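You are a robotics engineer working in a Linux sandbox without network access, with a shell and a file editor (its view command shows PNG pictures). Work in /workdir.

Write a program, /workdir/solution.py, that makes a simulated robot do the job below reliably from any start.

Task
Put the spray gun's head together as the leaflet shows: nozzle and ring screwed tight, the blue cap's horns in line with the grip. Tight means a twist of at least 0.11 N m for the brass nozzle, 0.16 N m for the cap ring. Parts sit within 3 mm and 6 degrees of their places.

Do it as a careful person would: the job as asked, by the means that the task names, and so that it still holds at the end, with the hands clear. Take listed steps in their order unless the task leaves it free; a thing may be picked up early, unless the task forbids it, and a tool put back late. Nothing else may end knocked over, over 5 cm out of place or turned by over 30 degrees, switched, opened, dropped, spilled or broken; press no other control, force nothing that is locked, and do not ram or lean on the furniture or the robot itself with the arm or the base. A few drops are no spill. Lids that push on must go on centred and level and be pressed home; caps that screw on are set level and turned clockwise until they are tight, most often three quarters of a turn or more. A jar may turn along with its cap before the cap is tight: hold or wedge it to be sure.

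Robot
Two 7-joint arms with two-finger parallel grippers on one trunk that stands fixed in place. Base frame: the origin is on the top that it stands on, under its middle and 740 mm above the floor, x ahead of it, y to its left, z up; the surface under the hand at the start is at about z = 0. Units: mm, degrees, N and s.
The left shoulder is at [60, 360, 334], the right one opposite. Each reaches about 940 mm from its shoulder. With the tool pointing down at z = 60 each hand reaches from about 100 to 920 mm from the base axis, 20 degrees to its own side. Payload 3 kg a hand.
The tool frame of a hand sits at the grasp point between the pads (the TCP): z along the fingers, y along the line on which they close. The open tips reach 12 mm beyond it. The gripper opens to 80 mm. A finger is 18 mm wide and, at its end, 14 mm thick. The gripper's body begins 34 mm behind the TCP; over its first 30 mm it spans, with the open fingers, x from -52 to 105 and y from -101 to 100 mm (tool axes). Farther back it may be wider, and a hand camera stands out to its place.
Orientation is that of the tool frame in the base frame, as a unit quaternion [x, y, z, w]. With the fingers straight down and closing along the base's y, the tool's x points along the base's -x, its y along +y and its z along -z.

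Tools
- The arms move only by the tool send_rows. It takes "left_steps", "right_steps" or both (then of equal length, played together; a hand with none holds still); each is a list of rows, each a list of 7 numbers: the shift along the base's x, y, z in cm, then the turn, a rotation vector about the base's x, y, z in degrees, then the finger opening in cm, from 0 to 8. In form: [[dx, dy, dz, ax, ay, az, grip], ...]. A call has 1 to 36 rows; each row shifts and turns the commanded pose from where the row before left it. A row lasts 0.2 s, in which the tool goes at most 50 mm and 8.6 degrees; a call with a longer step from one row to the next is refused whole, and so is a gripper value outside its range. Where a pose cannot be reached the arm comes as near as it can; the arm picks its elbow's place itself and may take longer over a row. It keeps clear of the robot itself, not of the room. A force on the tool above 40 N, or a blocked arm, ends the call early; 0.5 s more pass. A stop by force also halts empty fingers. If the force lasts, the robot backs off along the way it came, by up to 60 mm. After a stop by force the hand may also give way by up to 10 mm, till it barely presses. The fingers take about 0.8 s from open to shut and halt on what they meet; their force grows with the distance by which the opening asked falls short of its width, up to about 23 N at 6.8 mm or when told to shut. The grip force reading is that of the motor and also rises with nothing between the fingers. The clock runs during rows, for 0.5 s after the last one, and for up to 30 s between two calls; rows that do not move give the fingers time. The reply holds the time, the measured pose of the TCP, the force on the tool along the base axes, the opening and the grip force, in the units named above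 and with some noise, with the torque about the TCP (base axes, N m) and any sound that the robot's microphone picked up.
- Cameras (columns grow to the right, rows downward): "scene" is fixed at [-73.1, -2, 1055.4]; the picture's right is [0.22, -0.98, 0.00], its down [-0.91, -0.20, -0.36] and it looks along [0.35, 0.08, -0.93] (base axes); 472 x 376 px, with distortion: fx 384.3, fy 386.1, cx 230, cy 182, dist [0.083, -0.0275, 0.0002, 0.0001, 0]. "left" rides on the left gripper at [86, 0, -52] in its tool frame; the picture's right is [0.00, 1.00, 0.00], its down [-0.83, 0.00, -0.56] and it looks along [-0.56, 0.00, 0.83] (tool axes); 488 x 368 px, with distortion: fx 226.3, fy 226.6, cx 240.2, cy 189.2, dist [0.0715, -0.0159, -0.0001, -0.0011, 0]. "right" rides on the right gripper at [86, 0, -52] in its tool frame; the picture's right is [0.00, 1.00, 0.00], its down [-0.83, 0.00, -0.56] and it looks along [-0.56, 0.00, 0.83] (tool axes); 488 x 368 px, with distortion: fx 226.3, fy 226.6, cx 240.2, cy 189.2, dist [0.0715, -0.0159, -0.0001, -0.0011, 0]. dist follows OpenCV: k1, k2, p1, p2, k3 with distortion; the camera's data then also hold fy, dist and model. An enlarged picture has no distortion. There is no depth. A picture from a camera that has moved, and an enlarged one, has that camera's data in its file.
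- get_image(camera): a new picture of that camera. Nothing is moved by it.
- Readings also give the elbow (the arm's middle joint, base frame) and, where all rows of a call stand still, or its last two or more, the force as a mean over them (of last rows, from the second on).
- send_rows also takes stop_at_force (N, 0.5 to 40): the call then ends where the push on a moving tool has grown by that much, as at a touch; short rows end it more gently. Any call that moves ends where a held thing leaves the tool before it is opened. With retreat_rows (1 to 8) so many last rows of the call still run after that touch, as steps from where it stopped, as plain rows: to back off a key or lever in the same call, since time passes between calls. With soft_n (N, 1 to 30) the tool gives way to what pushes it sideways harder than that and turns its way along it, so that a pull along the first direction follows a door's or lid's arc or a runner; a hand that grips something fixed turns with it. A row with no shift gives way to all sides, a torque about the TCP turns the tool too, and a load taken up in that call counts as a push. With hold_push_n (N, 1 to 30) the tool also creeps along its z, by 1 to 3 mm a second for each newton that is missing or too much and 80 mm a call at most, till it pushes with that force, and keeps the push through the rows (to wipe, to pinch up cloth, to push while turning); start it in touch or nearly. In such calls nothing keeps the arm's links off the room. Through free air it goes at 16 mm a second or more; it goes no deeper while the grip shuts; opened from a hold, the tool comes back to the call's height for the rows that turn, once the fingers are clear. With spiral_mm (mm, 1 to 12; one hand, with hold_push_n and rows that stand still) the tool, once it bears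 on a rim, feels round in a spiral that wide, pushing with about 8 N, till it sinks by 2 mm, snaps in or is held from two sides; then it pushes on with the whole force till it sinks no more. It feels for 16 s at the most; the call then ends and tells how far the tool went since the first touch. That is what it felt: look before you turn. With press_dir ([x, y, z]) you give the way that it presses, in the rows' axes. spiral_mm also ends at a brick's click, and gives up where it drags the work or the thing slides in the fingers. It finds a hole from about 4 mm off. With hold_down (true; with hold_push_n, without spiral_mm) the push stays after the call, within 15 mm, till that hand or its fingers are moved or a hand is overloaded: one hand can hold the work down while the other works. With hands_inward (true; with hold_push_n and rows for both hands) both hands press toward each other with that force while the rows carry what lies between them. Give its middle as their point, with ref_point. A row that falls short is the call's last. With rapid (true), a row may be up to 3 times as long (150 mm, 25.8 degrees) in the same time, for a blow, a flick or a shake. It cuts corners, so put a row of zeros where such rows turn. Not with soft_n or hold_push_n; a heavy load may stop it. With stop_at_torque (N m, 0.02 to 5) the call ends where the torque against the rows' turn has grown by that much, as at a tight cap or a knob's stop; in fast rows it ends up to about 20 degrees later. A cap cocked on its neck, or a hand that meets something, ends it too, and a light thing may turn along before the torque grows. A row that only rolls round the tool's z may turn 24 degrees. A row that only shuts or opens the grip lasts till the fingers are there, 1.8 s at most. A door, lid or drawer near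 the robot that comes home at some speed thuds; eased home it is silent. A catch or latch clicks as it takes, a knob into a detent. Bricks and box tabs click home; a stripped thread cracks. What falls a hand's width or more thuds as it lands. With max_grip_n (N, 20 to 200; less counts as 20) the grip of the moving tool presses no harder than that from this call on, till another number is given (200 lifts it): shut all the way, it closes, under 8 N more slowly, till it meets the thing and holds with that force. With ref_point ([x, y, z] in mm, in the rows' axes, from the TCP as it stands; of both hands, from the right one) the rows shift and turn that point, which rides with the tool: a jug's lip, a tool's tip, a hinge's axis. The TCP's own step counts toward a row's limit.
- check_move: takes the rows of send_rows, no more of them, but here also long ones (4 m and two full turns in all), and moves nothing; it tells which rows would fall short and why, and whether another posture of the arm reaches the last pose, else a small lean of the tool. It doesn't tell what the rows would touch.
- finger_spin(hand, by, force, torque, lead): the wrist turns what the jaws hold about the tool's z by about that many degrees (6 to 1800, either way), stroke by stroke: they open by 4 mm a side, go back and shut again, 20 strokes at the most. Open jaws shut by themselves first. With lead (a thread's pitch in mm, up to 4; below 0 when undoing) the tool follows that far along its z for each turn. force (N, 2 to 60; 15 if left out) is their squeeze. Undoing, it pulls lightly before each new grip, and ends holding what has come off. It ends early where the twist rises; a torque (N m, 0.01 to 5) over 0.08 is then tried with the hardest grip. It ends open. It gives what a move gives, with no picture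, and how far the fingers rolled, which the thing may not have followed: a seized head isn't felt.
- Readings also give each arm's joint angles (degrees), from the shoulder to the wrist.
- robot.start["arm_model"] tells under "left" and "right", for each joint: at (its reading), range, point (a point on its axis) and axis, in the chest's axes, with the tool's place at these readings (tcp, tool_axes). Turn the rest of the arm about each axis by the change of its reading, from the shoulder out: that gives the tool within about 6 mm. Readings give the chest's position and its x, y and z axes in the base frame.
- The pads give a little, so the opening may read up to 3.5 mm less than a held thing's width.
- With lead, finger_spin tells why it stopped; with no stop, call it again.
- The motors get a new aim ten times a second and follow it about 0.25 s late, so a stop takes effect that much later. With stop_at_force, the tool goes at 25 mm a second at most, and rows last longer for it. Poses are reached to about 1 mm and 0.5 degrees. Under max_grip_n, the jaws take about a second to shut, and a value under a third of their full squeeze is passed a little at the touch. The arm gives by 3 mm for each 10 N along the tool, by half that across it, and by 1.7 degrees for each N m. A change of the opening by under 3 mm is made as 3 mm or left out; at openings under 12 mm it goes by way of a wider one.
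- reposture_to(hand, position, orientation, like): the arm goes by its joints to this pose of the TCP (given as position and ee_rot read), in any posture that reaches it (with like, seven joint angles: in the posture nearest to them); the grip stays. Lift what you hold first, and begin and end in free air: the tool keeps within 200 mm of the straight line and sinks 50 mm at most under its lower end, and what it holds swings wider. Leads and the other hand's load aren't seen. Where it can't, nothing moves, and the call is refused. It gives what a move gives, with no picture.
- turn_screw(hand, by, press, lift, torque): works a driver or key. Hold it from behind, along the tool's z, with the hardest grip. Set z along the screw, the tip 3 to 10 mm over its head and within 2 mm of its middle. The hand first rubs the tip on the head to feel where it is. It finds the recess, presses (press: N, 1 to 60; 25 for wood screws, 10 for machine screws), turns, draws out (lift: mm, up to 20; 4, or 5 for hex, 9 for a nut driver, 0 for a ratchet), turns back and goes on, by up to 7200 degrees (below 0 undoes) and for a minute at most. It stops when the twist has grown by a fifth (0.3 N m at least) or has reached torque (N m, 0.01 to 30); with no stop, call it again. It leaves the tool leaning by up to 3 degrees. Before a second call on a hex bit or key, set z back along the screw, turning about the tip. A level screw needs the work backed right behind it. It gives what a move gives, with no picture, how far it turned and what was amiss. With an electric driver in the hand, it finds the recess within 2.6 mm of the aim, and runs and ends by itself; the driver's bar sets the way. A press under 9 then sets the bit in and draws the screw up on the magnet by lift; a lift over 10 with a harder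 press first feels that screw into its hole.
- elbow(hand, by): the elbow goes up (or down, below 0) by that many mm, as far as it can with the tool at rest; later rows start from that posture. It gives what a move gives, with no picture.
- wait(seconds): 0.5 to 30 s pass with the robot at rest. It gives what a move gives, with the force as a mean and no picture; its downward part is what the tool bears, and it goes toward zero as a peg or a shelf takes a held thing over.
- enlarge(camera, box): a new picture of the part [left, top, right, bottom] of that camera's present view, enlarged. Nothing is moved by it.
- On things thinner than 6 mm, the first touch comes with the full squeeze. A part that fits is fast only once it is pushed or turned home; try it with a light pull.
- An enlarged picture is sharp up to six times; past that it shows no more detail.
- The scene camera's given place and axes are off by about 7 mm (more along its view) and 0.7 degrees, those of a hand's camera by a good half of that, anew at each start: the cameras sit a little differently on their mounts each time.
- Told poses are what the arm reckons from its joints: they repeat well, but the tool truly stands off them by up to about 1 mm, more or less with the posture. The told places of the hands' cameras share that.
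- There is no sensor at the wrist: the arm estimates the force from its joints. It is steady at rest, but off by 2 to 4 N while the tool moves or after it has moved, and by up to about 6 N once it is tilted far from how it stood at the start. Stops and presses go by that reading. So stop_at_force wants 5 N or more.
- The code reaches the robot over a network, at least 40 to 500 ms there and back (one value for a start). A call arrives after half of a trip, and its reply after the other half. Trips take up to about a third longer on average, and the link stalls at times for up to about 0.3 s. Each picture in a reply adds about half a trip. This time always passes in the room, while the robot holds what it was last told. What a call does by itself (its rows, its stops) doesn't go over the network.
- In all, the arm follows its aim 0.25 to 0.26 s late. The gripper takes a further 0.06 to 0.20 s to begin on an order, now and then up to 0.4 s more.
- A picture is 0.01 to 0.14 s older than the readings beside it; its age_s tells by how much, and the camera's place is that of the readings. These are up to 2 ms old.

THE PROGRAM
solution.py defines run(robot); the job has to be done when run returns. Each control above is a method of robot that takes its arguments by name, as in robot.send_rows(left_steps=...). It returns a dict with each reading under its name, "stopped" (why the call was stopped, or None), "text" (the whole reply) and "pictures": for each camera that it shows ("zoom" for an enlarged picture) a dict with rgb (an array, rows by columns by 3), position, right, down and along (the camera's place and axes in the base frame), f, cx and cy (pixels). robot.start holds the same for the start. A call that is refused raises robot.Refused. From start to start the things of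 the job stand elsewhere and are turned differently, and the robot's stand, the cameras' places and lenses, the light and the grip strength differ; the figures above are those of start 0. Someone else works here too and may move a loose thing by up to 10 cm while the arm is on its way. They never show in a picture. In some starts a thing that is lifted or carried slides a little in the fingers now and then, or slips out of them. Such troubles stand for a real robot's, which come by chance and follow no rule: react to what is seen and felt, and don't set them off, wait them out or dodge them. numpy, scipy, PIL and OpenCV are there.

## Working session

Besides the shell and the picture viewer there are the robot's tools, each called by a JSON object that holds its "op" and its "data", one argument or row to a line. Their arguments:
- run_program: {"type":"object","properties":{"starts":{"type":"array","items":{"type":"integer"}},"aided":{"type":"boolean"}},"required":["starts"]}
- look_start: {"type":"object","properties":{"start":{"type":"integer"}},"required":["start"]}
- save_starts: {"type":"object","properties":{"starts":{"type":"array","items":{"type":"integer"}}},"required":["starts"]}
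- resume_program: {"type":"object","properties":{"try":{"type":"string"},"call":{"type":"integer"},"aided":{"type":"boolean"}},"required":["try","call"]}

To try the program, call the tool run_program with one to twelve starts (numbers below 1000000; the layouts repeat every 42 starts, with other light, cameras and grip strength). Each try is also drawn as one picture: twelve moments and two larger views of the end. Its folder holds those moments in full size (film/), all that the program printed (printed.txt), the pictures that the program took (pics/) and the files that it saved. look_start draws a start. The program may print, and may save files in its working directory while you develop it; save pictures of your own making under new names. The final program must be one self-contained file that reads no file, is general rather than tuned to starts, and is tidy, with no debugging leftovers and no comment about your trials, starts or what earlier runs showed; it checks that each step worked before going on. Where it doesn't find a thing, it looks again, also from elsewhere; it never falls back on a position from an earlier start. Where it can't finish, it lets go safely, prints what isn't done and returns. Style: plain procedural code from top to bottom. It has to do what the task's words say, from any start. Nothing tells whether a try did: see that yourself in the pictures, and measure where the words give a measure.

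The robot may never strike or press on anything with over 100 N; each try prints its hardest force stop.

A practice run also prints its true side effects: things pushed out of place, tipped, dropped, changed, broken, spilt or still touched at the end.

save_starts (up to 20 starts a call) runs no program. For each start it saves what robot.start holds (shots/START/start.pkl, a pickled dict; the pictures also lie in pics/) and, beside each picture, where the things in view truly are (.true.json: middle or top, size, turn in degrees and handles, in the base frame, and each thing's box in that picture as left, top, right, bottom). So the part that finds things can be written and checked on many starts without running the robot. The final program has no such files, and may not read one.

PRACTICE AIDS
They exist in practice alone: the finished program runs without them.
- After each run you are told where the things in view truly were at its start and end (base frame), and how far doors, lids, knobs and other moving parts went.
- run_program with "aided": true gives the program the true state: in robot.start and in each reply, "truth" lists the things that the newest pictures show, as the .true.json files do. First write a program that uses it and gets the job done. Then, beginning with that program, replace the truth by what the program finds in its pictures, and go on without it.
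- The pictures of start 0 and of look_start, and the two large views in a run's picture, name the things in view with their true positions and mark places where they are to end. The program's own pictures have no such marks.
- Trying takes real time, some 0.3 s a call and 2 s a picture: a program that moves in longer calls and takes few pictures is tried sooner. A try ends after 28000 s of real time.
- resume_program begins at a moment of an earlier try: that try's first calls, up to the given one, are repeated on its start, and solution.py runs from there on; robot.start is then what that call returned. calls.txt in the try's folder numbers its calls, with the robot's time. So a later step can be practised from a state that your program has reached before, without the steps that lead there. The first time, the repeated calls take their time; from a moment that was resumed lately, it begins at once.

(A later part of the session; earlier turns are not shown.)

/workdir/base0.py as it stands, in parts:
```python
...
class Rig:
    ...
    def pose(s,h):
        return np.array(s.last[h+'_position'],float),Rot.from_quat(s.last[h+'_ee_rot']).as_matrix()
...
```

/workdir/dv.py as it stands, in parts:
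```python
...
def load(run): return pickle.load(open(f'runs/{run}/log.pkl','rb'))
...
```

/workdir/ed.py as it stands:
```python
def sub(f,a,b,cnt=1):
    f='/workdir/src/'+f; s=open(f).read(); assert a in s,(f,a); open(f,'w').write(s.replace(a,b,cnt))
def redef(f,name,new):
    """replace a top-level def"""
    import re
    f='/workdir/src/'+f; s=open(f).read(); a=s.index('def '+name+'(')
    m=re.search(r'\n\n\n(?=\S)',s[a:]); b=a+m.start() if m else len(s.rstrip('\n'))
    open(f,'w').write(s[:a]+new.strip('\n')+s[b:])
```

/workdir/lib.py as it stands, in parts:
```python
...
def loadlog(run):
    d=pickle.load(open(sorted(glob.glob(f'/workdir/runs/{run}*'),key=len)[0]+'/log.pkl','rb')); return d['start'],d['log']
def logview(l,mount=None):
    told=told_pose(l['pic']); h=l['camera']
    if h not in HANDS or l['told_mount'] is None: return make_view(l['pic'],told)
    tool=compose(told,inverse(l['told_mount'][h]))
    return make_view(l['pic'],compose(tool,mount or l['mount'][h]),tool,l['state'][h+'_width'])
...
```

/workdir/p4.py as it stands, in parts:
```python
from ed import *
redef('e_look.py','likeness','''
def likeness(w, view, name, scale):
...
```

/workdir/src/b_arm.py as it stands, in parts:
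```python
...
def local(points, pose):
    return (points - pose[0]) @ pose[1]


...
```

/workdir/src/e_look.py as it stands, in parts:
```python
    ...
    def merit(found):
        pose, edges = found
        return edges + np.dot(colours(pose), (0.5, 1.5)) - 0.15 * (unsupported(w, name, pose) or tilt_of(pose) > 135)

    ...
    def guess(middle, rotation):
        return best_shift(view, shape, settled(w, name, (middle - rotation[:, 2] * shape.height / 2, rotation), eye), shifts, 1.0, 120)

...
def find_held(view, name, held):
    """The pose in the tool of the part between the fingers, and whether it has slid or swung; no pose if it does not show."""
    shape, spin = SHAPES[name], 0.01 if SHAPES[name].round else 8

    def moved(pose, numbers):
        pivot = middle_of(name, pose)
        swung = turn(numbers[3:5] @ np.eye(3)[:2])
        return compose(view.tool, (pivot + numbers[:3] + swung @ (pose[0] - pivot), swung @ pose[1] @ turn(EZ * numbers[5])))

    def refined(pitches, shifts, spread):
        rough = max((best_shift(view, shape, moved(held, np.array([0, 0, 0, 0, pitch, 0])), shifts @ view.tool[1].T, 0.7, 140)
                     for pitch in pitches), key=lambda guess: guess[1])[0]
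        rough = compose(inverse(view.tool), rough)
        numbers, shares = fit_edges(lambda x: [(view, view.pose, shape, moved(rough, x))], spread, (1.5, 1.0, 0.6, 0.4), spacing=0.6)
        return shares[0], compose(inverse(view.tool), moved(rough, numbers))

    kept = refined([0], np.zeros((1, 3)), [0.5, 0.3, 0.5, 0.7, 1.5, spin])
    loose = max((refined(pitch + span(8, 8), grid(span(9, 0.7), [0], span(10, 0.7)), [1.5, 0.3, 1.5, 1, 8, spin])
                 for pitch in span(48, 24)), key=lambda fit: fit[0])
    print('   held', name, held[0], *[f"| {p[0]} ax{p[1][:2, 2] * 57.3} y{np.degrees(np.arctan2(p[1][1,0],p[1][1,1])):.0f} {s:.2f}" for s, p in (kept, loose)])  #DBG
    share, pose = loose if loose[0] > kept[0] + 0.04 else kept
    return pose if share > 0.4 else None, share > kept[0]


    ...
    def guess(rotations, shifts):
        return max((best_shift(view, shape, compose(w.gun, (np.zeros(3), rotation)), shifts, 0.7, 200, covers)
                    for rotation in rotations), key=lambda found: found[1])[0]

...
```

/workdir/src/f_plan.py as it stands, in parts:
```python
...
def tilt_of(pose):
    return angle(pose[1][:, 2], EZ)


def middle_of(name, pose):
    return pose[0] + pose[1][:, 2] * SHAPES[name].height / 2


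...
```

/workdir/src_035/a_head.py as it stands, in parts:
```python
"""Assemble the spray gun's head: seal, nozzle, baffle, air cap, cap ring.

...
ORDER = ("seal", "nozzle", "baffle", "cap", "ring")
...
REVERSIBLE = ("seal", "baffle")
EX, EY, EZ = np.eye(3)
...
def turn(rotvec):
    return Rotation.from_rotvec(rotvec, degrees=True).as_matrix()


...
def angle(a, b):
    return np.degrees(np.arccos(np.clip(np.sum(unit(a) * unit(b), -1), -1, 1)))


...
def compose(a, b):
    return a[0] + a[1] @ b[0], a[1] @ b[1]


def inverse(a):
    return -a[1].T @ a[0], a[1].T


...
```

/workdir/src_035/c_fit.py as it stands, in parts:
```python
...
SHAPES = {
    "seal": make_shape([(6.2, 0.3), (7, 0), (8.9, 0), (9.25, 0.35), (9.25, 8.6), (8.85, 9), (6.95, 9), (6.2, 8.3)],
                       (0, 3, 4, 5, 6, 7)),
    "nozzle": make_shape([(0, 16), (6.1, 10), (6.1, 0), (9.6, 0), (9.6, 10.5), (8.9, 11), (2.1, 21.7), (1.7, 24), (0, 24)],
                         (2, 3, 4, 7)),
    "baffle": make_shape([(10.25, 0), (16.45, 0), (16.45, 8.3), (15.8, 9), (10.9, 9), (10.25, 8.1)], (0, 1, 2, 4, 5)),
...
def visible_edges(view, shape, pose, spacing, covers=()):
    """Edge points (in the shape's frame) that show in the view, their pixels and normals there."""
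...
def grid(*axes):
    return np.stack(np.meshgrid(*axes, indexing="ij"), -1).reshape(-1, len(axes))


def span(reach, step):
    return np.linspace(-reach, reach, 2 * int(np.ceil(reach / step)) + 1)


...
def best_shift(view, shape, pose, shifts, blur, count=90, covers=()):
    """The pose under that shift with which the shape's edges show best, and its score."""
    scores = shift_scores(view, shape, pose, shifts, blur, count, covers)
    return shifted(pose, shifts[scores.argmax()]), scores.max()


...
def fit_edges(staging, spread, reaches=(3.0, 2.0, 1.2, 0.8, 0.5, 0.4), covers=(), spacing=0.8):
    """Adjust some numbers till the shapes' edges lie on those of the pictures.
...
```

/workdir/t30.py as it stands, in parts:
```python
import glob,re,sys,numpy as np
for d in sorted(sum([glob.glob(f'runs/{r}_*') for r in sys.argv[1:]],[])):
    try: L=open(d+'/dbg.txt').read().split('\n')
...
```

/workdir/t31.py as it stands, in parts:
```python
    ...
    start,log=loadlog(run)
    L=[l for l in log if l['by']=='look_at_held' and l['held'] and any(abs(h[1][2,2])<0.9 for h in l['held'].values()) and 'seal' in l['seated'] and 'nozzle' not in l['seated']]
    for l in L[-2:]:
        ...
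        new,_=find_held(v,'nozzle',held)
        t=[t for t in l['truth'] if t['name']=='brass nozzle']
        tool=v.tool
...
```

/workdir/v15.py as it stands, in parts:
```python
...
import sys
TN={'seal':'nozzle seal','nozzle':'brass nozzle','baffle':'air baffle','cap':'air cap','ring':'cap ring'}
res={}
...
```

View /workdir/v.png

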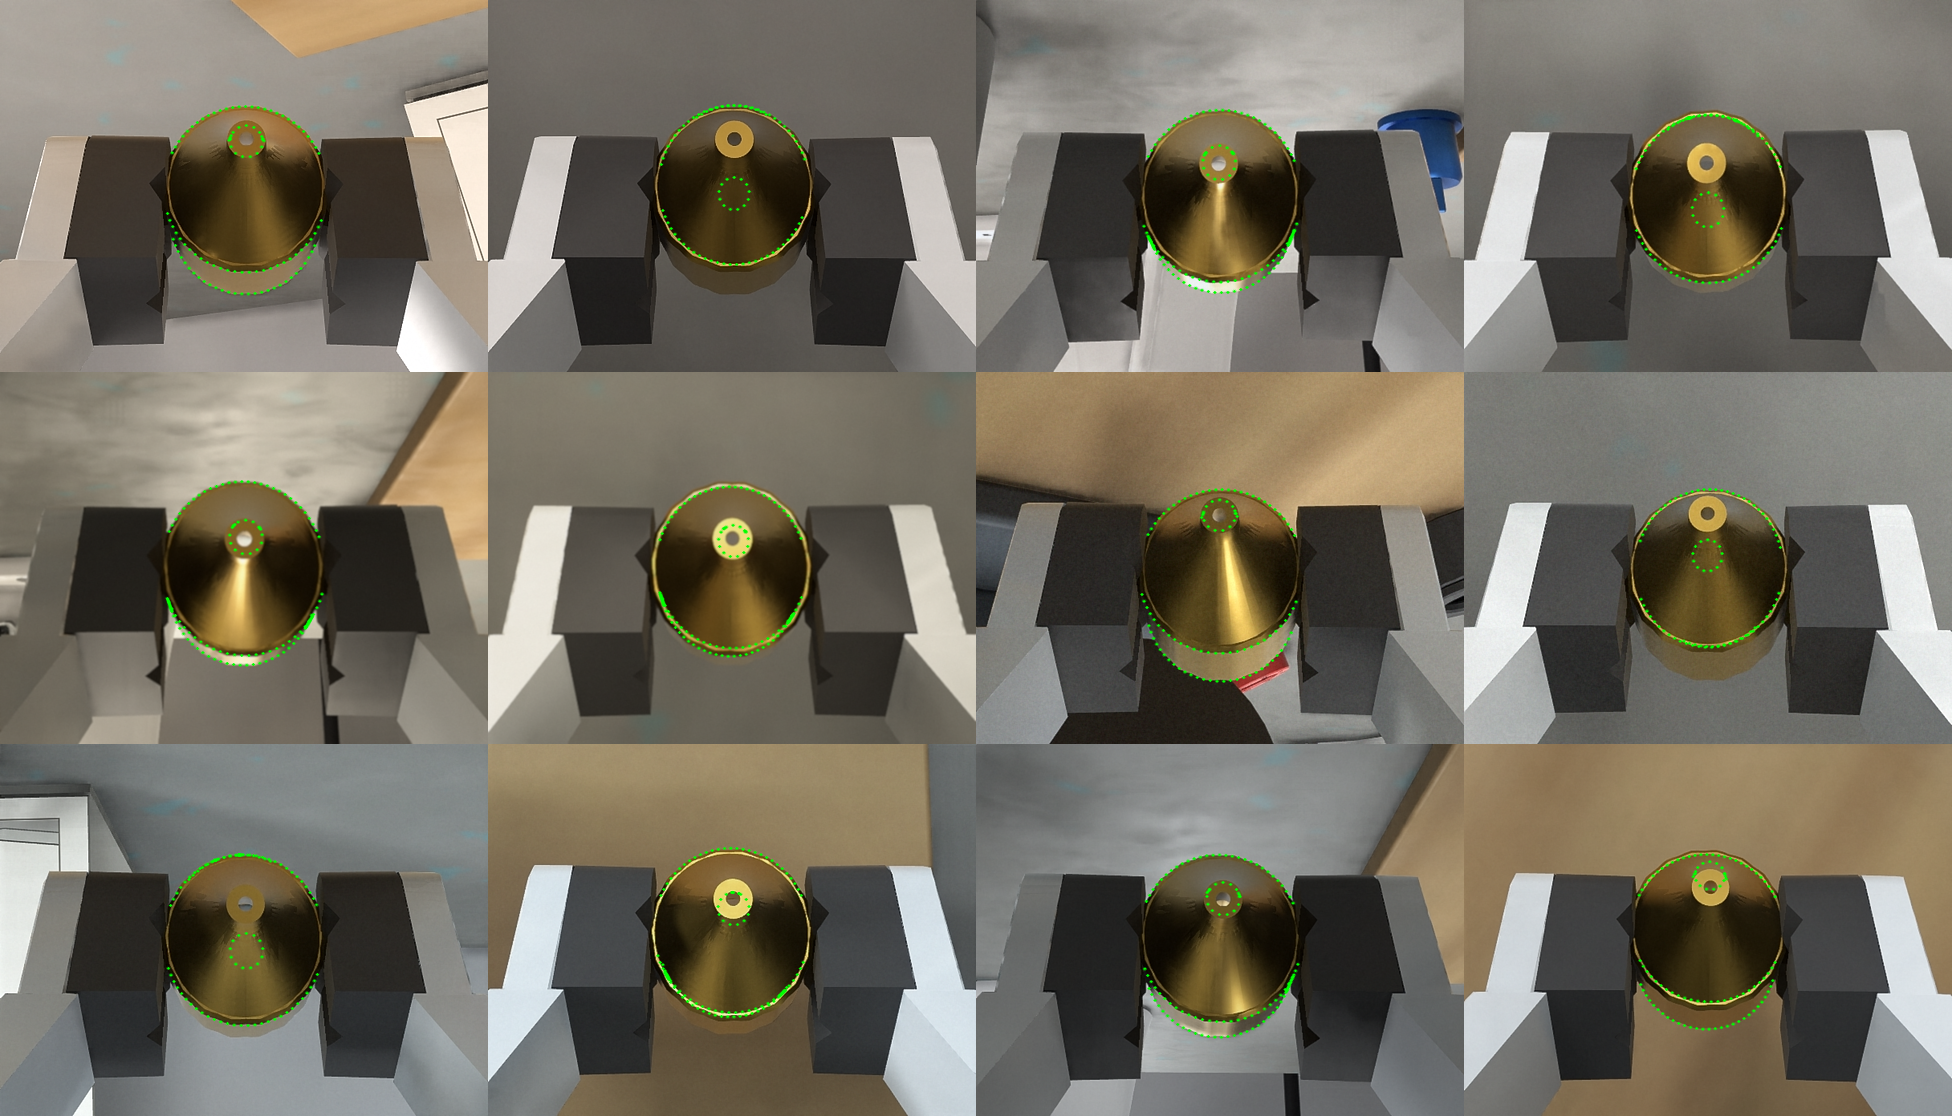

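```bash
cd /workdir; cat src/c_fit.py
```

```text
# ---------------------------------------------------------------- shapes and their edges in a picture

def make_shape(outline, rims, blocks=(), lines=(), round_=True):
    """A turned body with the closed outline [(radius, z), ...], plus convex blocks.

    rims are the corners of the outline that show as circles, lines further straight edges.
    """
    outline = np.array(outline, float)
    height, radius = outline[:, 1].max(), outline[:, 0].max()
    bottom = outline[:, 1].min()
    solid = np.zeros((int((height - bottom) * 10) + 21, int(radius * 10) + 21), np.uint8)
    both = np.vstack([outline, outline[::-1] * [-1, 1]]) if outline[0, 0] == 0 else outline
    cv2.fillPoly(solid, [np.int32(np.round((both - [0, bottom]) * 10 + [0, 10]))], 1)
    lines, planes, hull = list(lines), [], []
    for corners in blocks:
        planes.append(ConvexHull(corners).equations)
        hull += list(corners)
        for k in range(4):
            lines += [(corners[k], corners[k + 4]), (corners[k + 4], corners[(k + 1) % 4 + 4])]
    around = np.radians(np.arange(0, 360, 15))
    hull = np.array(hull + [(r * np.cos(a), r * np.sin(a), z)
                            for r, z in outline[ConvexHull(np.vstack([outline, outline * [-1, 1]])).vertices % len(outline)]
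                            for a in around])
    return SimpleNamespace(outline=outline, rims=outline[list(rims)], solid=cv2.erode(solid, np.ones((5, 5), np.uint8)),
                           bottom=bottom, planes=planes, lines=np.array(lines, float).reshape(-1, 2, 3),
                           hull=np.unique(hull.round(2), axis=0), radius=radius, height=hull[:, 2].max(), round=round_)


def wire_shape(lines):
    """A shape that is only some straight edges."""
    return make_shape([(0, 0), (0.1, 0), (0, 0.1)], (), lines=lines, round_=False)


def top_rim(low, high):
    """The four upper edges of a box."""
    corners = [(x, y, high[2]) for x, y in (low[:2], (low[0], high[1]), high[:2], (high[0], low[1]))]
    return wire_shape(list(zip(corners, corners[1:] + corners[:1])))


def horn(side):
    return np.array([(x, side * y, z) for z, inner, outer in ((24.0, 6.0, 12.0), (35.8, 9.4, 11.8))
                     for x, y in ((-3.5, inner), (3.5, inner), (3.5, outer), (-3.5, outer))])


SHAPES = {
    "seal": make_shape([(6.2, 0.3), (7, 0), (8.9, 0), (9.25, 0.35), (9.25, 8.6), (8.85, 9), (6.95, 9), (6.2, 8.3)],
                       (0, 3, 4, 5, 6, 7)),
    "nozzle": make_shape([(0, 16), (6.1, 10), (6.1, 0), (9.6, 0), (9.6, 10.5), (8.9, 11), (2.1, 21.7), (1.7, 24), (0, 24)],
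                         (2, 3, 4, 7)),
    "baffle": make_shape([(10.25, 0), (16.45, 0), (16.45, 8.3), (15.8, 9), (10.9, 9), (10.25, 8.1)], (0, 1, 2, 4, 5)),
    "cap": make_shape([(3.9, 22), (10.5, 19), (10.5, 0), (16.45, 0), (16.45, 3), (13.45, 3), (13.45, 22.3), (12, 24), (3.9, 24)],
                      (2, 3, 4, 5, 7, 8), (horn(1), horn(-1)), round_=False),
    "ring": make_shape([(14, 18), (18.3, 18), (18.3, 0), (22.2, 0), (22.2, 19), (21, 21), (14.8, 21), (14, 20.2)],
                       (2, 3, 4, 5, 7)),
    "head": make_shape([(0, -40), (18.95, -40), (18.95, -16), (18.95, -14), (18, -13), (18, -1), (17, 0), (6, 0), (6, 15),
                        (4.6, 16), (1.2, 16), (1.2, 22.5), (0.5, 27), (0, 27)], (2, 6, 9)),
    "board": top_rim(-BOARD_SIZE / 2, BOARD_SIZE / 2),
}


# Edges of an open finger's pad that the hand's own camera sees; y counts from the pad's face.
PAD_EDGES = np.array([[(8.75, 9.4, -4.1), (8.75, 9.4, 7.3)], [(-6.2, 8, -5.5), (7.2, 8, -5.5)],
                      [(-8.75, 1, -5.1), (-8.75, 7, -5.1)], [(8.25, 2, 10.4), (8.25, 7.5, 10.4)],
                      [(-8.75, 0, -4.4), (-8.75, 0, -0.1)]])
# Boxes that cover a finger: half its width, from and to which y beyond the pad's face, from and to which z.
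FINGER_BOXES = ((9.5, -0.3, 15, -6.2, 11.6), (12, 7, 30, -40, -5))


def inside(shape, points):
    rows = np.clip((points[..., 2] - shape.bottom) * 10 + 10.5, 0, shape.solid.shape[0] - 1).astype(int)
    columns = np.minimum(np.hypot(points[..., 0], points[..., 1]) * 10 + 0.5, shape.solid.shape[1] - 1).astype(int)
    within = shape.solid[rows, columns] > 0
    for planes in shape.planes:
        within |= (points @ planes[:, :3].T + planes[:, 3]).max(-1) < -0.2
    return within


def hidden(shape, points, eye):
    """Which points the shape hides from the eye; all in the shape's frame."""
    reach = np.r_[0.6:6:0.6, 6:50:1.5]
    return inside(shape, points[:, None] + unit(eye - points)[:, None] * reach[:, None]).any(1)


def shape_edges(shape, eye, spacing):
    """Points on the edges that the eye sees, with the edges' directions; in the shape's frame."""
    points, tangents, lines = [], [], list(shape.lines)
    for radius, z in shape.rims:
        a = np.linspace(0, 2 * np.pi, max(int(2 * np.pi * radius / spacing), 6), endpoint=False)
        points.append(np.c_[radius * np.cos(a), radius * np.sin(a), np.full_like(a, z)])
        tangents.append(np.c_[-np.sin(a), np.cos(a), 0 * a])
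    distance, bearing = max(np.hypot(eye[0], eye[1]), 1e-6), np.arctan2(eye[1], eye[0])
    for (r0, z0), (r1, z1) in zip(shape.outline, shape.outline[1:]):
        if z1 - z0 > 1.5:
            grazing = (r0 + (r1 - r0) / (z1 - z0) * (eye[2] - z0)) / distance
            for a in bearing + np.arccos(grazing) * np.array([1, -1]) if abs(grazing) < 1 else ():
                lines.append([(r * np.cos(a), r * np.sin(a), z) for r, z in ((r0, z0), (r1, z1))])
    for a, b in np.array(lines).reshape(-1, 2, 3):
        count = int(np.linalg.norm(b - a) / spacing) + 1
        points.append(a + np.outer((np.arange(count) + 0.5) / count, b - a))
        tangents.append(np.tile(unit(b - a), (count, 1)))
    points, tangents = np.vstack(points), np.vstack(tangents)
    seen = ~hidden(shape, points, eye)
    return points[seen], tangents[seen]


def behind_box(points, eye, low, high):
    """Which points a box hides from the eye."""
    way = eye - points
    way = np.where(np.abs(way) < 1e-6, 1e-6, way)
    a, b = (np.minimum(low, high) - points) / way, (np.maximum(low, high) - points) / way
    enter, leave = np.minimum(a, b).max(-1), np.maximum(a, b).min(-1)
    return (enter < leave) & (leave > 0) & (enter < 1)


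def behind_fingers(view, points):
    if view.tool is None:
        return np.zeros(points.shape[:-1], bool)
    points, eye, half = local(points, view.tool), local(view.pose[0], view.tool), view.width / 2
    return np.any([behind_box(points, eye, (-x, side * (half + inner), near), (x, side * (half + outer), far))
                   for side in (1, -1) for x, inner, outer, near, far in FINGER_BOXES], 0)


def make_view(picture, pose, tool=None, width=80.0):
    """A picture without distortion, taken from the given camera pose."""
    rgb, focal = np.asarray(picture["rgb"]), float(picture["f"])
    lens = np.array([[focal, 0, picture["cx"]], [0, picture.get("fy", focal), picture["cy"]], [0, 0, 1]], float)
    if "dist" in picture:
        plain = lens.copy()
        plain[1, 1] = focal
        rgb = cv2.undistort(rgb, lens, np.array(picture["dist"], float), None, plain)
    return SimpleNamespace(rgb=rgb, focal=focal, centre=lens[:2, 2], pose=pose, tool=tool, width=width, slopes=None,
                           blurred={}, size=np.array(rgb.shape[1::-1]))


def project(view, points, pose=None):
    seen = local(np.asarray(points, float), pose or view.pose)
    return view.centre + view.focal * seen[..., :2] / np.maximum(seen[..., 2:], 1.0)


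def rays(view, pixels):
    flat = (np.asarray(pixels, float) - view.centre) / view.focal
    return np.concatenate([flat, np.ones(flat.shape[:-1] + (1,))], -1) @ view.pose[1].T


def on_level(view, pixels, height):
    way = rays(view, pixels)
    return view.pose[0] + way * (height - view.pose[0][2]) / np.minimum(way[..., 2:], -1e-3)


def in_picture(view, pixels, border=3):
    return np.all((pixels >= border) & (pixels < view.size - border), -1)


def sample(image, pixels):
    count = pixels[..., 0].size
    flat = np.resize(pixels.astype(np.float32), (count // 1024 + 1, 1024, 2))
    values = cv2.remap(image, flat, None, cv2.INTER_LINEAR, borderMode=cv2.BORDER_REPLICATE)
    return values.reshape((-1,) + image.shape[2:])[:count].reshape(pixels.shape[:-1] + image.shape[2:])


def slopes(view):
    """Per pixel: the colour gradient's products xx, xy and yy, in units of a faint edge."""
    if view.slopes is None:
        smooth = cv2.GaussianBlur(np.sqrt(view.rgb.astype(np.float32) + 4), (0, 0), 1.1)
        dx, dy = cv2.Sobel(smooth, -1, 1, 0) / 8, cv2.Sobel(smooth, -1, 0, 1) / 8
        products = np.dstack([(dx * dx).sum(2), (dx * dy).sum(2), (dy * dy).sum(2)])
        view.slopes = products / max(12 * np.median(products[..., 0] + products[..., 2]), 0.005)
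    return view.slopes


def across(products, normals):
    """Edge strength across the normals less that along them, and the whole strength."""
    xx, xy, yy = np.moveaxis(products, -1, 0)
    nx, ny = np.moveaxis(normals, -1, 0)
    return (xx - yy) * (nx * nx - ny * ny) + 4 * xy * nx * ny, xx + yy


def visible_edges(view, shape, pose, spacing, covers=()):
    """Edge points (in the shape's frame) that show in the view, their pixels and normals there."""
    points, tangents = shape_edges(shape, local(view.pose[0], pose), spacing)
    world = pose[0] + points @ pose[1].T
    pixels = project(view, world)
    along = unit(project(view, world + 0.05 * tangents @ pose[1].T) - pixels)
    keep = in_picture(view, pixels) & ~behind_fingers(view, world)
    for cover, cover_pose in covers:
        keep &= ~hidden(cover, local(world, cover_pose), local(view.pose[0], cover_pose))
    return points[keep], pixels[keep], along[keep, ::-1] * [1, -1]


def edge_scores(view, pixels, normals, blur):
    """How well each stack of pixels lies on edges across the normals, give or take blur pixels."""
    blur = max(round(blur), 1)
    if blur not in view.blurred:
        products = slopes(view)
        strength = products[..., :1] + products[..., 2:]
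        view.blurred[blur] = cv2.GaussianBlur(products / (strength + 3), (0, 0), blur) * (1 + blur / 2)
    strength = across(sample(view.blurred[blur], pixels), normals)[0]
    return (np.clip(strength, -0.2, 1) * in_picture(view, pixels)).mean(-1)


def grid(*axes):
    return np.stack(np.meshgrid(*axes, indexing="ij"), -1).reshape(-1, len(axes))


def span(reach, step):
    return np.linspace(-reach, reach, 2 * int(np.ceil(reach / step)) + 1)


def shift_scores(view, shape, pose, shifts, blur, count=90, covers=()):
    """How well the shape's edges show under each shift of the pose, give or take blur mm."""
    points, _, normals = visible_edges(view, shape, pose, blur, covers)
    if len(points) < 10:
        return np.zeros(len(shifts))
    some = np.linspace(0, len(points) - 1, min(count, len(points))).astype(int)
    pixels = project(view, pose[0] + points[some] @ pose[1].T + shifts[:, None])
    return edge_scores(view, pixels, normals[some], blur * view.focal / np.linalg.norm(pose[0] - view.pose[0]))


def best_shift(view, shape, pose, shifts, blur, count=90, covers=()):
    """The pose under that shift with which the shape's edges show best, and its score."""
    scores = shift_scores(view, shape, pose, shifts, blur, count, covers)
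    return shifted(pose, shifts[scores.argmax()]), scores.max()


def match_edges(view, pixels, normals, reach):
    """For each model pixel, how far along its normal the best edge lies, and how good that is."""
    steps = np.arange(-np.ceil(reach) - 1, np.ceil(reach) + 1.1, 0.5)
    strength, whole = across(sample(slopes(view), pixels[:, None] + normals[:, None] * steps[:, None]), normals[:, None])
    quality = np.maximum(strength, 0) ** 2 / (whole + 1e-6) / (whole + 1)
    peak = np.zeros_like(quality, bool)
    peak[:, 1:-1] = (strength[:, 1:-1] >= strength[:, :-2]) & (strength[:, 1:-1] > strength[:, 2:])
    merit = peak * quality * np.maximum(strength, 0) ** 0.15 * np.exp(-0.5 * (steps / (0.7 * reach)) ** 2)
    rows, best = np.arange(len(pixels)), np.clip(merit.argmax(1), 1, len(steps) - 2)
    before, at, after = (strength[rows, best + k] for k in (-1, 0, 1))
    offset = steps[best] + 0.25 * np.clip((after - before) / np.maximum(2 * at - before - after, 1e-6), -1, 1)
    return offset, quality[rows, best] * peak[rows, best]


def fit_edges(staging, spread, reaches=(3.0, 2.0, 1.2, 0.8, 0.5, 0.4), covers=(), spacing=0.8):
    """Adjust some numbers till the shapes' edges lie on those of the pictures.

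    staging(numbers) lists (view, camera pose, shape, pose); the numbers start at zero and are
    trusted to about spread. Returns them and, per entry, the share of edges that was found.
    """
    spread = np.asarray(spread, float)
    numbers = np.zeros(len(spread))
    for reach in reaches:
        matches, shares = [], []
        for view, camera, shape, pose in staging(numbers):
            slopes(view)
            view = SimpleNamespace(**{**vars(view), "pose": camera})
            points, pixels, normals = visible_edges(view, shape, pose, spacing, covers)
            if len(points) < 10:
                return numbers, np.zeros(1)
            scale = view.focal / np.linalg.norm(pose[0] - camera[0])
            offset, quality = match_edges(view, pixels, normals, max(reach * scale, 2.0))
            matches.append((points, pixels + normals * offset[:, None], normals, quality, max(0.4 * reach * scale, 0.7)))
            shares.append(np.mean(quality * (np.abs(offset) < max(0.4 * scale, 1.3))))

        def misses(values):
            return np.concatenate([np.sum((project(view, pose[0] + m[0] @ pose[1].T, camera) - m[1]) * m[2], 1) / m[4]
                                   for (view, camera, _, pose), m in zip(staging(values), matches)])

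        miss = misses(numbers)
        jacobian = np.stack([(misses(numbers + 0.01 * e) - miss) / 0.01 for e in np.eye(len(numbers))], 1)
        quality, step = np.concatenate([m[3] for m in matches]), np.zeros(len(numbers))
        for _ in range(6):
            weighted = jacobian.T * quality / (1 + (miss + jacobian @ step) ** 2) / 4
            step = -np.linalg.solve(weighted @ jacobian + np.diag(spread ** -2), weighted @ miss + numbers / spread ** 2)
        numbers = numbers + step
    return numbers, np.array(shares)


def nudged(pose, numbers, pivot=0.0):
    """The pose shifted by numbers[:3] and turned by numbers[3:] about its own axes, at a height on its z."""
    rotation = pose[1] @ turn(numbers[3:6])
    return pose[0] + numbers[:3] + pivot * (pose[1][:, 2] - rotation[:, 2]), rotation


def fit_pose(views, shape, pose, shift=(10, 10, 10), tilt=15.0, covers=(), **options):
    """Refine a pose from the edges in the views; returns it and the share of edges found."""
    def staging(numbers):
        return [(view, view.pose, shape, nudged(pose, numbers, shape.height / 2)) for view in views]

    numbers, shares = fit_edges(staging, [*shift, tilt, tilt, 0.01 if shape.round else 20], covers=covers, **options)
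    return nudged(pose, numbers, shape.height / 2), shares.mean()
```

```bash
cd /workdir; cat > t32.py <<'EOF'
from lib import *
import sys
TN={'seal':'nozzle seal','nozzle':'brass nozzle','baffle':'air baffle','cap':'air cap','ring':'cap ring'}
def cands(view,name,held):
    shape, spin = SHAPES[name], 0.01 if SHAPES[name].round else 8
    def moved(pose, numbers):
        pivot = middle_of(name, pose)
        swung = turn(numbers[3:5] @ np.eye(3)[:2])
        return compose(view.tool, (pivot + numbers[:3] + swung @ (pose[0] - pivot), swung @ pose[1] @ turn(EZ * numbers[5])))
    def refined(pitches, shifts, spread):
        rough = max((best_shift(view, shape, moved(held, np.array([0, 0, 0, 0, pitch, 0])), shifts @ view.tool[1].T, 0.7, 140)
                     for pitch in pitches), key=lambda guess: guess[1])[0]
        rough = compose(inverse(view.tool), rough)
        numbers, shares = fit_edges(lambda x: [(view, view.pose, shape, moved(rough, x))], spread, (1.5, 1.0, 0.6, 0.4), spacing=0.6)
        p=moved(rough,numbers)
        return shares[0], compose(inverse(view.tool), p), len(visible_edges(view,shape,p,0.6)[0])
    return [refined([0], np.zeros((1, 3)), [0.5, 0.3, 0.5, 0.7, 1.5, spin])]+[refined(pitch + span(8, 8), grid(span(9, 0.7), [0], span(10, 0.7)), [1.5, 0.3, 1.5, 1, 8, spin]) for pitch in span(48, 24)]
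out=[]
for d in sorted(sum([glob.glob(f'runs/{r}_*') for r in sys.argv[2:]],[])):
    try: log=pickle.load(open(d+'/log.pkl','rb'))['log']
    except: continue
    for l in log:
        if l['by']!='look_at_held' or not l['truth']: continue
        name=next(n for n in ORDER if n not in l['seated']); held=l['held'][l['camera']]
        t=[t for t in l['truth'] if t['name']==TN[name]]
        if not t: continue
        v=logview(l)
        out.append(dict(run=d[5:],n=l['n'],name=name,held=held,tool=v.tool,mid=local(np.array(t[0]['centre'],float),v.tool),tilt=t[0]['tilt'],c=cands(v,name,held)))
pickle.dump(out,open(sys.argv[1],'wb'))
EOF
export OMP_NUM_THREADS=1; time (python3 t32.py heldA.pkl 029 034 036 & python3 t32.py heldB.pkl 030 035; wait)
```

```text
real	2m36.077s
user	4m13.088s
sys	0m2.798s
```

```bash
cd /workdir; cat > t33.py <<'EOF'
from lib import *
D=sum([pickle.load(open(f,'rb')) for f in('heldA.pkl','heldB.pkl')],[])
print(len(D))
def err(d,p):
    t=tilt_of(compose(d['tool'],p)); tt=d['tilt']
    if d['name'] in REVERSIBLE: t,tt=min(t,180-t),min(tt,180-tt)
    return np.linalg.norm((middle_of(d['name'],p)-d['mid'])[[0,2]]),abs(t-tt)
def dist(d,p): return np.linalg.norm(middle_of(d['name'],p)-middle_of(d['name'],d['held'])),angle(p[1][:,2],d['held'][1][:,2])
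def pick(d,rule):
    sc=[rule(d,k,*c) for k,c in enumerate(d['c'])]; return int(np.argmax(sc))
rules={'now':lambda d,k,s,p,n:s+0.04*(k==0),'kept':lambda d,k,s,p,n:k==0}
for base in (0.0,0.2,0.35,0.5):
  for pen in (0,0.01,0.02):
    rules[f'cnt{base} pen{pen}']=lambda d,k,s,p,n,base=base,pen=pen:(s-base)*n/d['c'][0][2]+0.04*(k==0)-pen*(dist(d,p)[0]+dist(d,p)[1]/5)
for pen in (0.01,0.02,0.03): rules[f'pen{pen}']=lambda d,k,s,p,n,pen=pen:s+0.04*(k==0)-pen*(dist(d,p)[0]+dist(d,p)[1]/5)
for nm,rule in rules.items():
    E=np.array([err(d,d['c'][pick(d,rule)][1]) for d in D]); bad=(E[:,0]>3.5)|(E[:,1]>6)
    print(nm,'bad',bad.sum(),{n:int(sum(b for b,d in zip(bad,D) if d['name']==n)) for n in ORDER},'mean',E.mean(0))
print('really moved:')
for d in D:
    e=err(d,d['c'][0][1])
    if e[0]>3.5 or e[1]>6:
        k=pick(d,rules['now']); print(d['run'],d['n'],d['name'],'kept',np.round(e,1),round(d['c'][0][0],2),d['c'][0][2],'now',np.round(err(d,d['c'][k][1]),1),round(d['c'][k][0],2),d['c'][k][2],np.round(dist(d,d['c'][k][1]),1))
EOF
python3 t33.py
```

```text
1109
now bad 55 {'seal': 4, 'nozzle': 48, 'baffle': 1, 'cap': 2, 'ring': 0} mean [1.48 1.36]
kept bad 38 {'seal': 5, 'nozzle': 20, 'baffle': 6, 'cap': 3, 'ring': 4} mean [1.44 1.02]
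cnt0.0 pen0 bad 63 {'seal': 4, 'nozzle': 55, 'baffle': 1, 'cap': 2, 'ring': 1} mean [1.62 1.44]
cnt0.0 pen0.01 bad 42 {'seal': 5, 'nozzle': 35, 'baffle': 1, 'cap': 1, 'ring': 0} mean [1.48 1.1 ]
cnt0.0 pen0.02 bad 29 {'seal': 5, 'nozzle': 22, 'baffle': 1, 'cap': 1, 'ring': 0} mean [1.4  0.96]
cnt0.2 pen0 bad 57 {'seal': 4, 'nozzle': 50, 'baffle': 1, 'cap': 2, 'ring': 0} mean [1.58 1.32]
cnt0.2 pen0.01 bad 36 {'seal': 5, 'nozzle': 29, 'baffle': 1, 'cap': 1, 'ring': 0} mean [1.44 1.03]
cnt0.2 pen0.02 bad 30 {'seal': 5, 'nozzle': 23, 'baffle': 1, 'cap': 1, 'ring': 0} mean [1.39 0.98]
cnt0.35 pen0 bad 55 {'seal': 4, 'nozzle': 48, 'baffle': 1, 'cap': 2, 'ring': 0} mean [1.57 1.29]
cnt0.35 pen0.01 bad 33 {'seal': 5, 'nozzle': 26, 'baffle': 1, 'cap': 1, 'ring': 0} mean [1.41 0.98]
cnt0.35 pen0.02 bad 27 {'seal': 4, 'nozzle': 21, 'baffle': 1, 'cap': 1, 'ring': 0} mean [1.38 0.96]
cnt0.5 pen0 bad 49 {'seal': 4, 'nozzle': 42, 'baffle': 1, 'cap': 2, 'ring': 0} mean [1.52 1.19]
cnt0.5 pen0.01 bad 31 {'seal': 4, 'nozzle': 25, 'baffle': 1, 'cap': 1, 'ring': 0} mean [1.4 1. ]
cnt0.5 pen0.02 bad 26 {'seal': 4, 'nozzle': 20, 'baffle': 1, 'cap': 1, 'ring': 0} mean [1.37 0.97]
pen0.01 bad 34 {'seal': 4, 'nozzle': 28, 'baffle': 1, 'cap': 1, 'ring': 0} mean [1.38 1.06]
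pen0.02 bad 25 {'seal': 4, 'nozzle': 19, 'baffle': 1, 'cap': 1, 'ring': 0} mean [1.35 0.99]
pen0.03 bad 25 {'seal': 4, 'nozzle': 19, 'baffle': 1, 'cap': 1, 'ring': 0} mean [1.36 1.  ]
really moved:
029_start18 82 nozzle kept [2.1 8.1] 0.82 153 now [2.1 8.1] 0.82 153 [0.4 0.2]
029_start30 35 seal kept [3.6 0.6] 0.59 334 now [3.6 0.6] 0.59 334 [1.  0.4]
029_start30 37 seal kept [3.6 0.5] 0.62 346 now [3.6 0.5] 0.62 346 [0.9 0.3]
029_start30 140 baffle kept [ 3.2 23.9] 0.22 446 now [1. 1.] 0.74 486 [ 2.1 27.5]
029_start4 137 nozzle kept [ 5.1 18. ] 0.82 116 now [ 5.1 18. ] 0.82 116 [0.1 0.6]
034_start22 170 ring kept [8.1 0.3] 0.16 588 now [0.5 0.5] 0.79 630 [8.8 0.4]
034_start23 72 nozzle kept [ 1.4 15.1] 0.81 157 now [ 1.4 15.1] 0.81 157 [0.2 0.1]
034_start25 68 nozzle kept [ 4.  10.8] 0.82 153 now [ 4.  10.8] 0.82 153 [0.7 0.9]
034_start27 86 nozzle kept [ 3.6 10.4] 0.26 150 now [0.1 2.3] 0.87 147 [ 4.  12.8]
034_start27 124 nozzle kept [ 1.8 14.5] 0.8 95 now [ 1.8 14.5] 0.8 95 [0.1 0.1]
034_start34 57 nozzle kept [ 1.  11.6] 0.18 197 now [ 8.6 11.5] 0.26 210 [8.4 0.2]
034_start34 60 nozzle kept [2.  6.7] 0.21 198 now [9.2 6.1] 0.27 210 [11.1  0.3]
036_start100 86 nozzle kept [ 1.2 15.9] 0.81 117 now [ 1.2 15.9] 0.81 117 [0.7 0.5]
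036_start102 83 nozzle kept [ 1.8 18.1] 0.77 111 now [6.3 5.9] 0.85 173 [ 4.7 12.8]
036_start107 175 cap kept [5.1 0.7] 0.14 511 now [1.8 0.3] 0.7 589 [6.6 0.2]
036_start109 59 nozzle kept [49.2  2.1] 0.22 154 now [30.6  1.6] 0.8 205 [18.6  1. ]
036_start109 203 baffle kept [3.7 0.5] 0.56 146 now [0.4 2. ] 0.83 350 [3.8 4.2]
030_start14 78 nozzle kept [ 2.8 14.9] 0.74 95 now [7.1 6.6] 0.87 163 [4.7 8.4]
030_start14 143 baffle kept [4.5 0.6] 0.13 394 now [2.6 1.6] 0.72 461 [3.8 1.1]
030_start15 135 baffle kept [ 1.8 19.9] 0.18 459 now [0.7 0.2] 0.72 476 [ 1.  22.1]
030_start16 89 nozzle kept [1.3 7.5] 0.18 168 now [ 1.7 15.5] 0.56 165 [ 1.6 16.5]
030_start17 69 nozzle kept [6.6 4. ] 0.1 142 now [1.8 3.1] 0.87 148 [7.4 0.9]
030_start5 54 nozzle kept [ 1.  14.3] 0.77 155 now [6.1 3.6] 0.9 159 [ 6.1 11.3]
030_start8 42 seal kept [3.9 0.2] 0.61 354 now [3.9 0.2] 0.61 354 [0.9 0.3]
030_start8 68 nozzle kept [3.9 0.9] 0.61 142 now [3.9 0.9] 0.61 142 [1.2 0.6]
030_start8 70 nozzle kept [4.1 1. ] 0.73 141 now [4.1 1. ] 0.73 141 [1.2 1.1]
035_start36 114 nozzle kept [ 1. 15.] 0.85 154 now [ 1. 15.] 0.85 154 [0.3 0.3]
035_start36 260 baffle kept [3.5 0.8] 0.83 438 now [3.5 0.8] 0.83 438 [0.6 1.1]
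035_start36 311 ring kept [11.   3.4] 0.02 313 now [0.7 1.2] 0.73 340 [10.2  1.8]
035_start37 179 cap kept [ 6.  22.1] 0.77 363 now [ 6.  22.1] 0.77 363 [2.  0.4]
035_start40 72 nozzle kept [3.3 6.8] 0.6 149 now [3.7 5.7] 0.82 137 [7.5 8.2]
035_start46 27 seal kept [4.1 0.4] 0.75 328 now [4.1 0.4] 0.75 328 [1.3 0.5]
035_start46 56 nozzle kept [4. 3.] 0.64 172 now [ 1.9 16.3] 0.84 152 [ 6.  15.9]
035_start53 102 baffle kept [3.7 0.8] 0.69 312 now [2.8 0.6] 0.79 312 [1.9 2.9]
035_start53 160 cap kept [5.5 2.1] 0.42 411 now [3.  0.5] 0.83 460 [2.9 0.3]
035_start53 194 ring kept [5.  1.9] 0.56 586 now [2.  0.3] 0.82 590 [2.7 0.3]
035_start53 209 ring kept [6.5 2. ] 0.42 592 now [2.6 0.1] 0.78 647 [3.4 0. ]
035_start68 43 seal kept [4.  0.9] 0.12 321 now [0.9 0.5] 0.54 323 [3.6 0.5]
```

```bash
cd /workdir; python3 - <<'EOF'
from ed import *
sub('e_look.py','''    kept = refined([0], np.zeros((1, 3)), [0.5, 0.3, 0.5, 0.7, 1.5, spin])
    loose = max((refined(pitch + span(8, 8), grid(span(9, 0.7), [0], span(10, 0.7)), [1.5, 0.3, 1.5, 1, 8, spin])
                 for pitch in span(48, 24)), key=lambda fit: fit[0])
''','''    def merit(fit):
        """The farther the part would have slid and swung, the better its edges have to show."""
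        slip = np.linalg.norm(middle_of(name, fit[1]) - middle_of(name, held)) + angle(fit[1][1][:, 2], held[1][:, 2]) / 5
        return fit[0] - 0.04 - 0.03 * np.clip(slip - 2, 0, 8)

    kept = refined([0], np.zeros((1, 3)), [0.5, 0.3, 0.5, 0.7, 1.5, spin])
    loose = max((refined(pitch + span(8, 8), grid(span(9, 0.7), [0], span(10, 0.7)), [1.5, 0.3, 1.5, 1, 8, spin])
                 for pitch in span(48, 24)), key=merit)
''')
sub('e_look.py','loose if loose[0] > kept[0] + 0.04 else kept','loose if merit(loose) > kept[0] else kept')
EOF
cat >> t33.py <<'EOF'
rule=lambda d,k,s,p,n:s-(k>0)*(0.04+0.03*np.clip(dist(d,p)[0]+dist(d,p)[1]/5-2,0,8))
E=np.array([err(d,d['c'][pick(d,rule)][1]) for d in D]); bad=(E[:,0]>3.5)|(E[:,1]>6)
print('NEW bad',bad.sum(),{n:int(sum(b for b,d in zip(bad,D) if d['name']==n)) for n in ORDER},'mean',E.mean(0))
EOF
python3 t33.py | tail -1
for r in 100 101 103 105 109; do grep -A8 "^GRIP nozzle.*turning" runs/036_start$r/dbg.txt >/dev/null; python3 - $r <<'EOF'
import sys,re
L=open(f'/workdir/runs/036_start{sys.argv[1]}/dbg.txt').read().split('\n')
k=max(i for i,l in enumerate(L) if l.startswith('GRIP nozzle') and 'turning' in l)
print(sys.argv[1])
for l in L[k+4:]:
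    if l.startswith('DOWN'): break
    if 'repost' in l or 'SNAP' in l or 'send_r' in l: print('  ',re.sub(r' F\[.*?\] T\[.*?\]','',l)[:110])
EOF
done
```

```text
NEW bad 25 {'seal': 4, 'nozzle': 19, 'baffle': 1, 'cap': 1, 'ring': 0} mean [1.35 1.  ]
100
     [80] 147.1 send_r r  p[154.2, 120.0, 77.2] w18.8/20.1 q[64, 27, 17, 122, -14, 56, -180]  
   SNAP 81 147.1
     [82] 153.6 repost r  p[205.7, 38.4, 234.2] w18.8/20.5 q[60, 0, 13, 132, -8, 71, -143] dq7  
     [83] 155.5 repost r  p[190.9, -72.1, 343.6] w18.8/20.1 q[69, -28, -4, 142, -1, 87, -107] dq1  
     [84] 157.7 repost r  p[190.3, 11.8, 230.6] w18.8/19.8 q[70, 2, 2, 130, -4, 81, -56] dq4  
     [85] 159.9 repost r  p[154.4, 47.5, 64.6] w18.8/20.1 q[77, 31, 3, 118, -9, 75, -4] dq2  
     [87] 163.4 send_r r {'stop_at_force': 7} p[154.7, 47.0, 15.8] w18.8/19.8 q[77, 38, 3, 117, -9, 71, -3]  
101
     [78] 131.7 send_r l  p[295.4, -237.3, 89.4] w18.7/22.8 q[50, 35, 18, 113, -47, 27, 74]  
   SNAP 79 131.7
     [80] 137.9 repost l  p[475.4, 57.6, 246.5] w18.7/22.9 q[34, 3, 8, 127, -24, 57, 42] dq1  
     [81] 139.6 repost l  p[366.9, 281.2, 344.4] w18.7/23.0 q[18, -28, -4, 142, -1, 87, 10] dq1  
     [82] 141.9 repost l  p[436.6, 268.7, 225.6] w18.7/22.7 q[10, 0, -2, 133, 11, 79, 13] dq2  
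     [83] 143.5 repost l  p[461.8, 273.6, 65.4] w18.7/23.2 q[-2, 29, 4, 124, 23, 72, 16] dq0  
     [85] 146.3 send_r l {'stop_at_force': 7} p[461.3, 273.4, 21.5] w18.7/22.7 q[-2, 35, 4, 122, 23, 67, 15]  
103
     [55] 84.2 send_r r  p[164.9, 68.1, 67.1] w18.3/34.9 q[76, 33, 4, 114, -12, 78, -6]  
   SNAP 56 84.2
     [57] 89.9 repost r  p[252.3, -191.6, 348.8] w18.3/35.1 q[42, -10, 12, 134, -15, 119, -57] dq1  
     [58] 91.9 repost r  p[271.8, 11.6, 221.4] w18.3/35.1 q[50, 15, 10, 116, 0, 93, -105] dq1  
     [59] 94.0 repost r  p[260.6, 192.9, 76.5] w18.3/34.7 q[63, 40, 3, 97, 15, 67, -154] dq1  
     [61] 97.1 send_r r {'stop_at_force': 7} p[261.4, 192.6, 26.6] w18.3/35.1 q[62, 46, 4, 96, 15, 63, -154]  
105
     [123] 230.6 send_r r  p[120.3, 118.8, 77.9] w18.7/26.1 q[68, 25, 15, 124, -11, 54, -178]  
   SNAP 124 230.6
     [125] 244.1 repost r  p[299.1, 95.5, 409.7] w18.7/26.5 q[64, -8, -9, 117, 22, 74, -31] dq3  
     [126] 246.0 repost r  p[154.4, 37.9, 65.0] w18.7/26.4 q[77, 32, 3, 118, -9, 78, -4] dq2  
     [128] 248.8 send_r r {'stop_at_force': 7} p[154.3, 38.0, 18.0] w18.7/25.7 q[77, 38, 3, 116, -10, 74, -3]  
109
     [147] 259.7 send_r l  p[235.6, -244.9, 86.0] w18.9/19.8 q[64, 32, 10, 116, -53, 25, 88]  
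   SNAP 148 259.7
     [149] 265.3 repost l  p[482.6, -270.5, 365.8] w18.9/19.8 q[40, 23, 23, 97, -81, 39, 100] dq1  
     [150] 270.5 repost l  p[401.2, -216.1, 75.4] w18.6/20.1 q[69, 63, 1, 61, -35, 92, -40] dq1  
     [152] 273.5 send_r l {'stop_at_force': 7} p[401.1, -216.1, 28.3] w18.6/19.9 q[69, 68, 1, 57, -35, 90, -39]  
```

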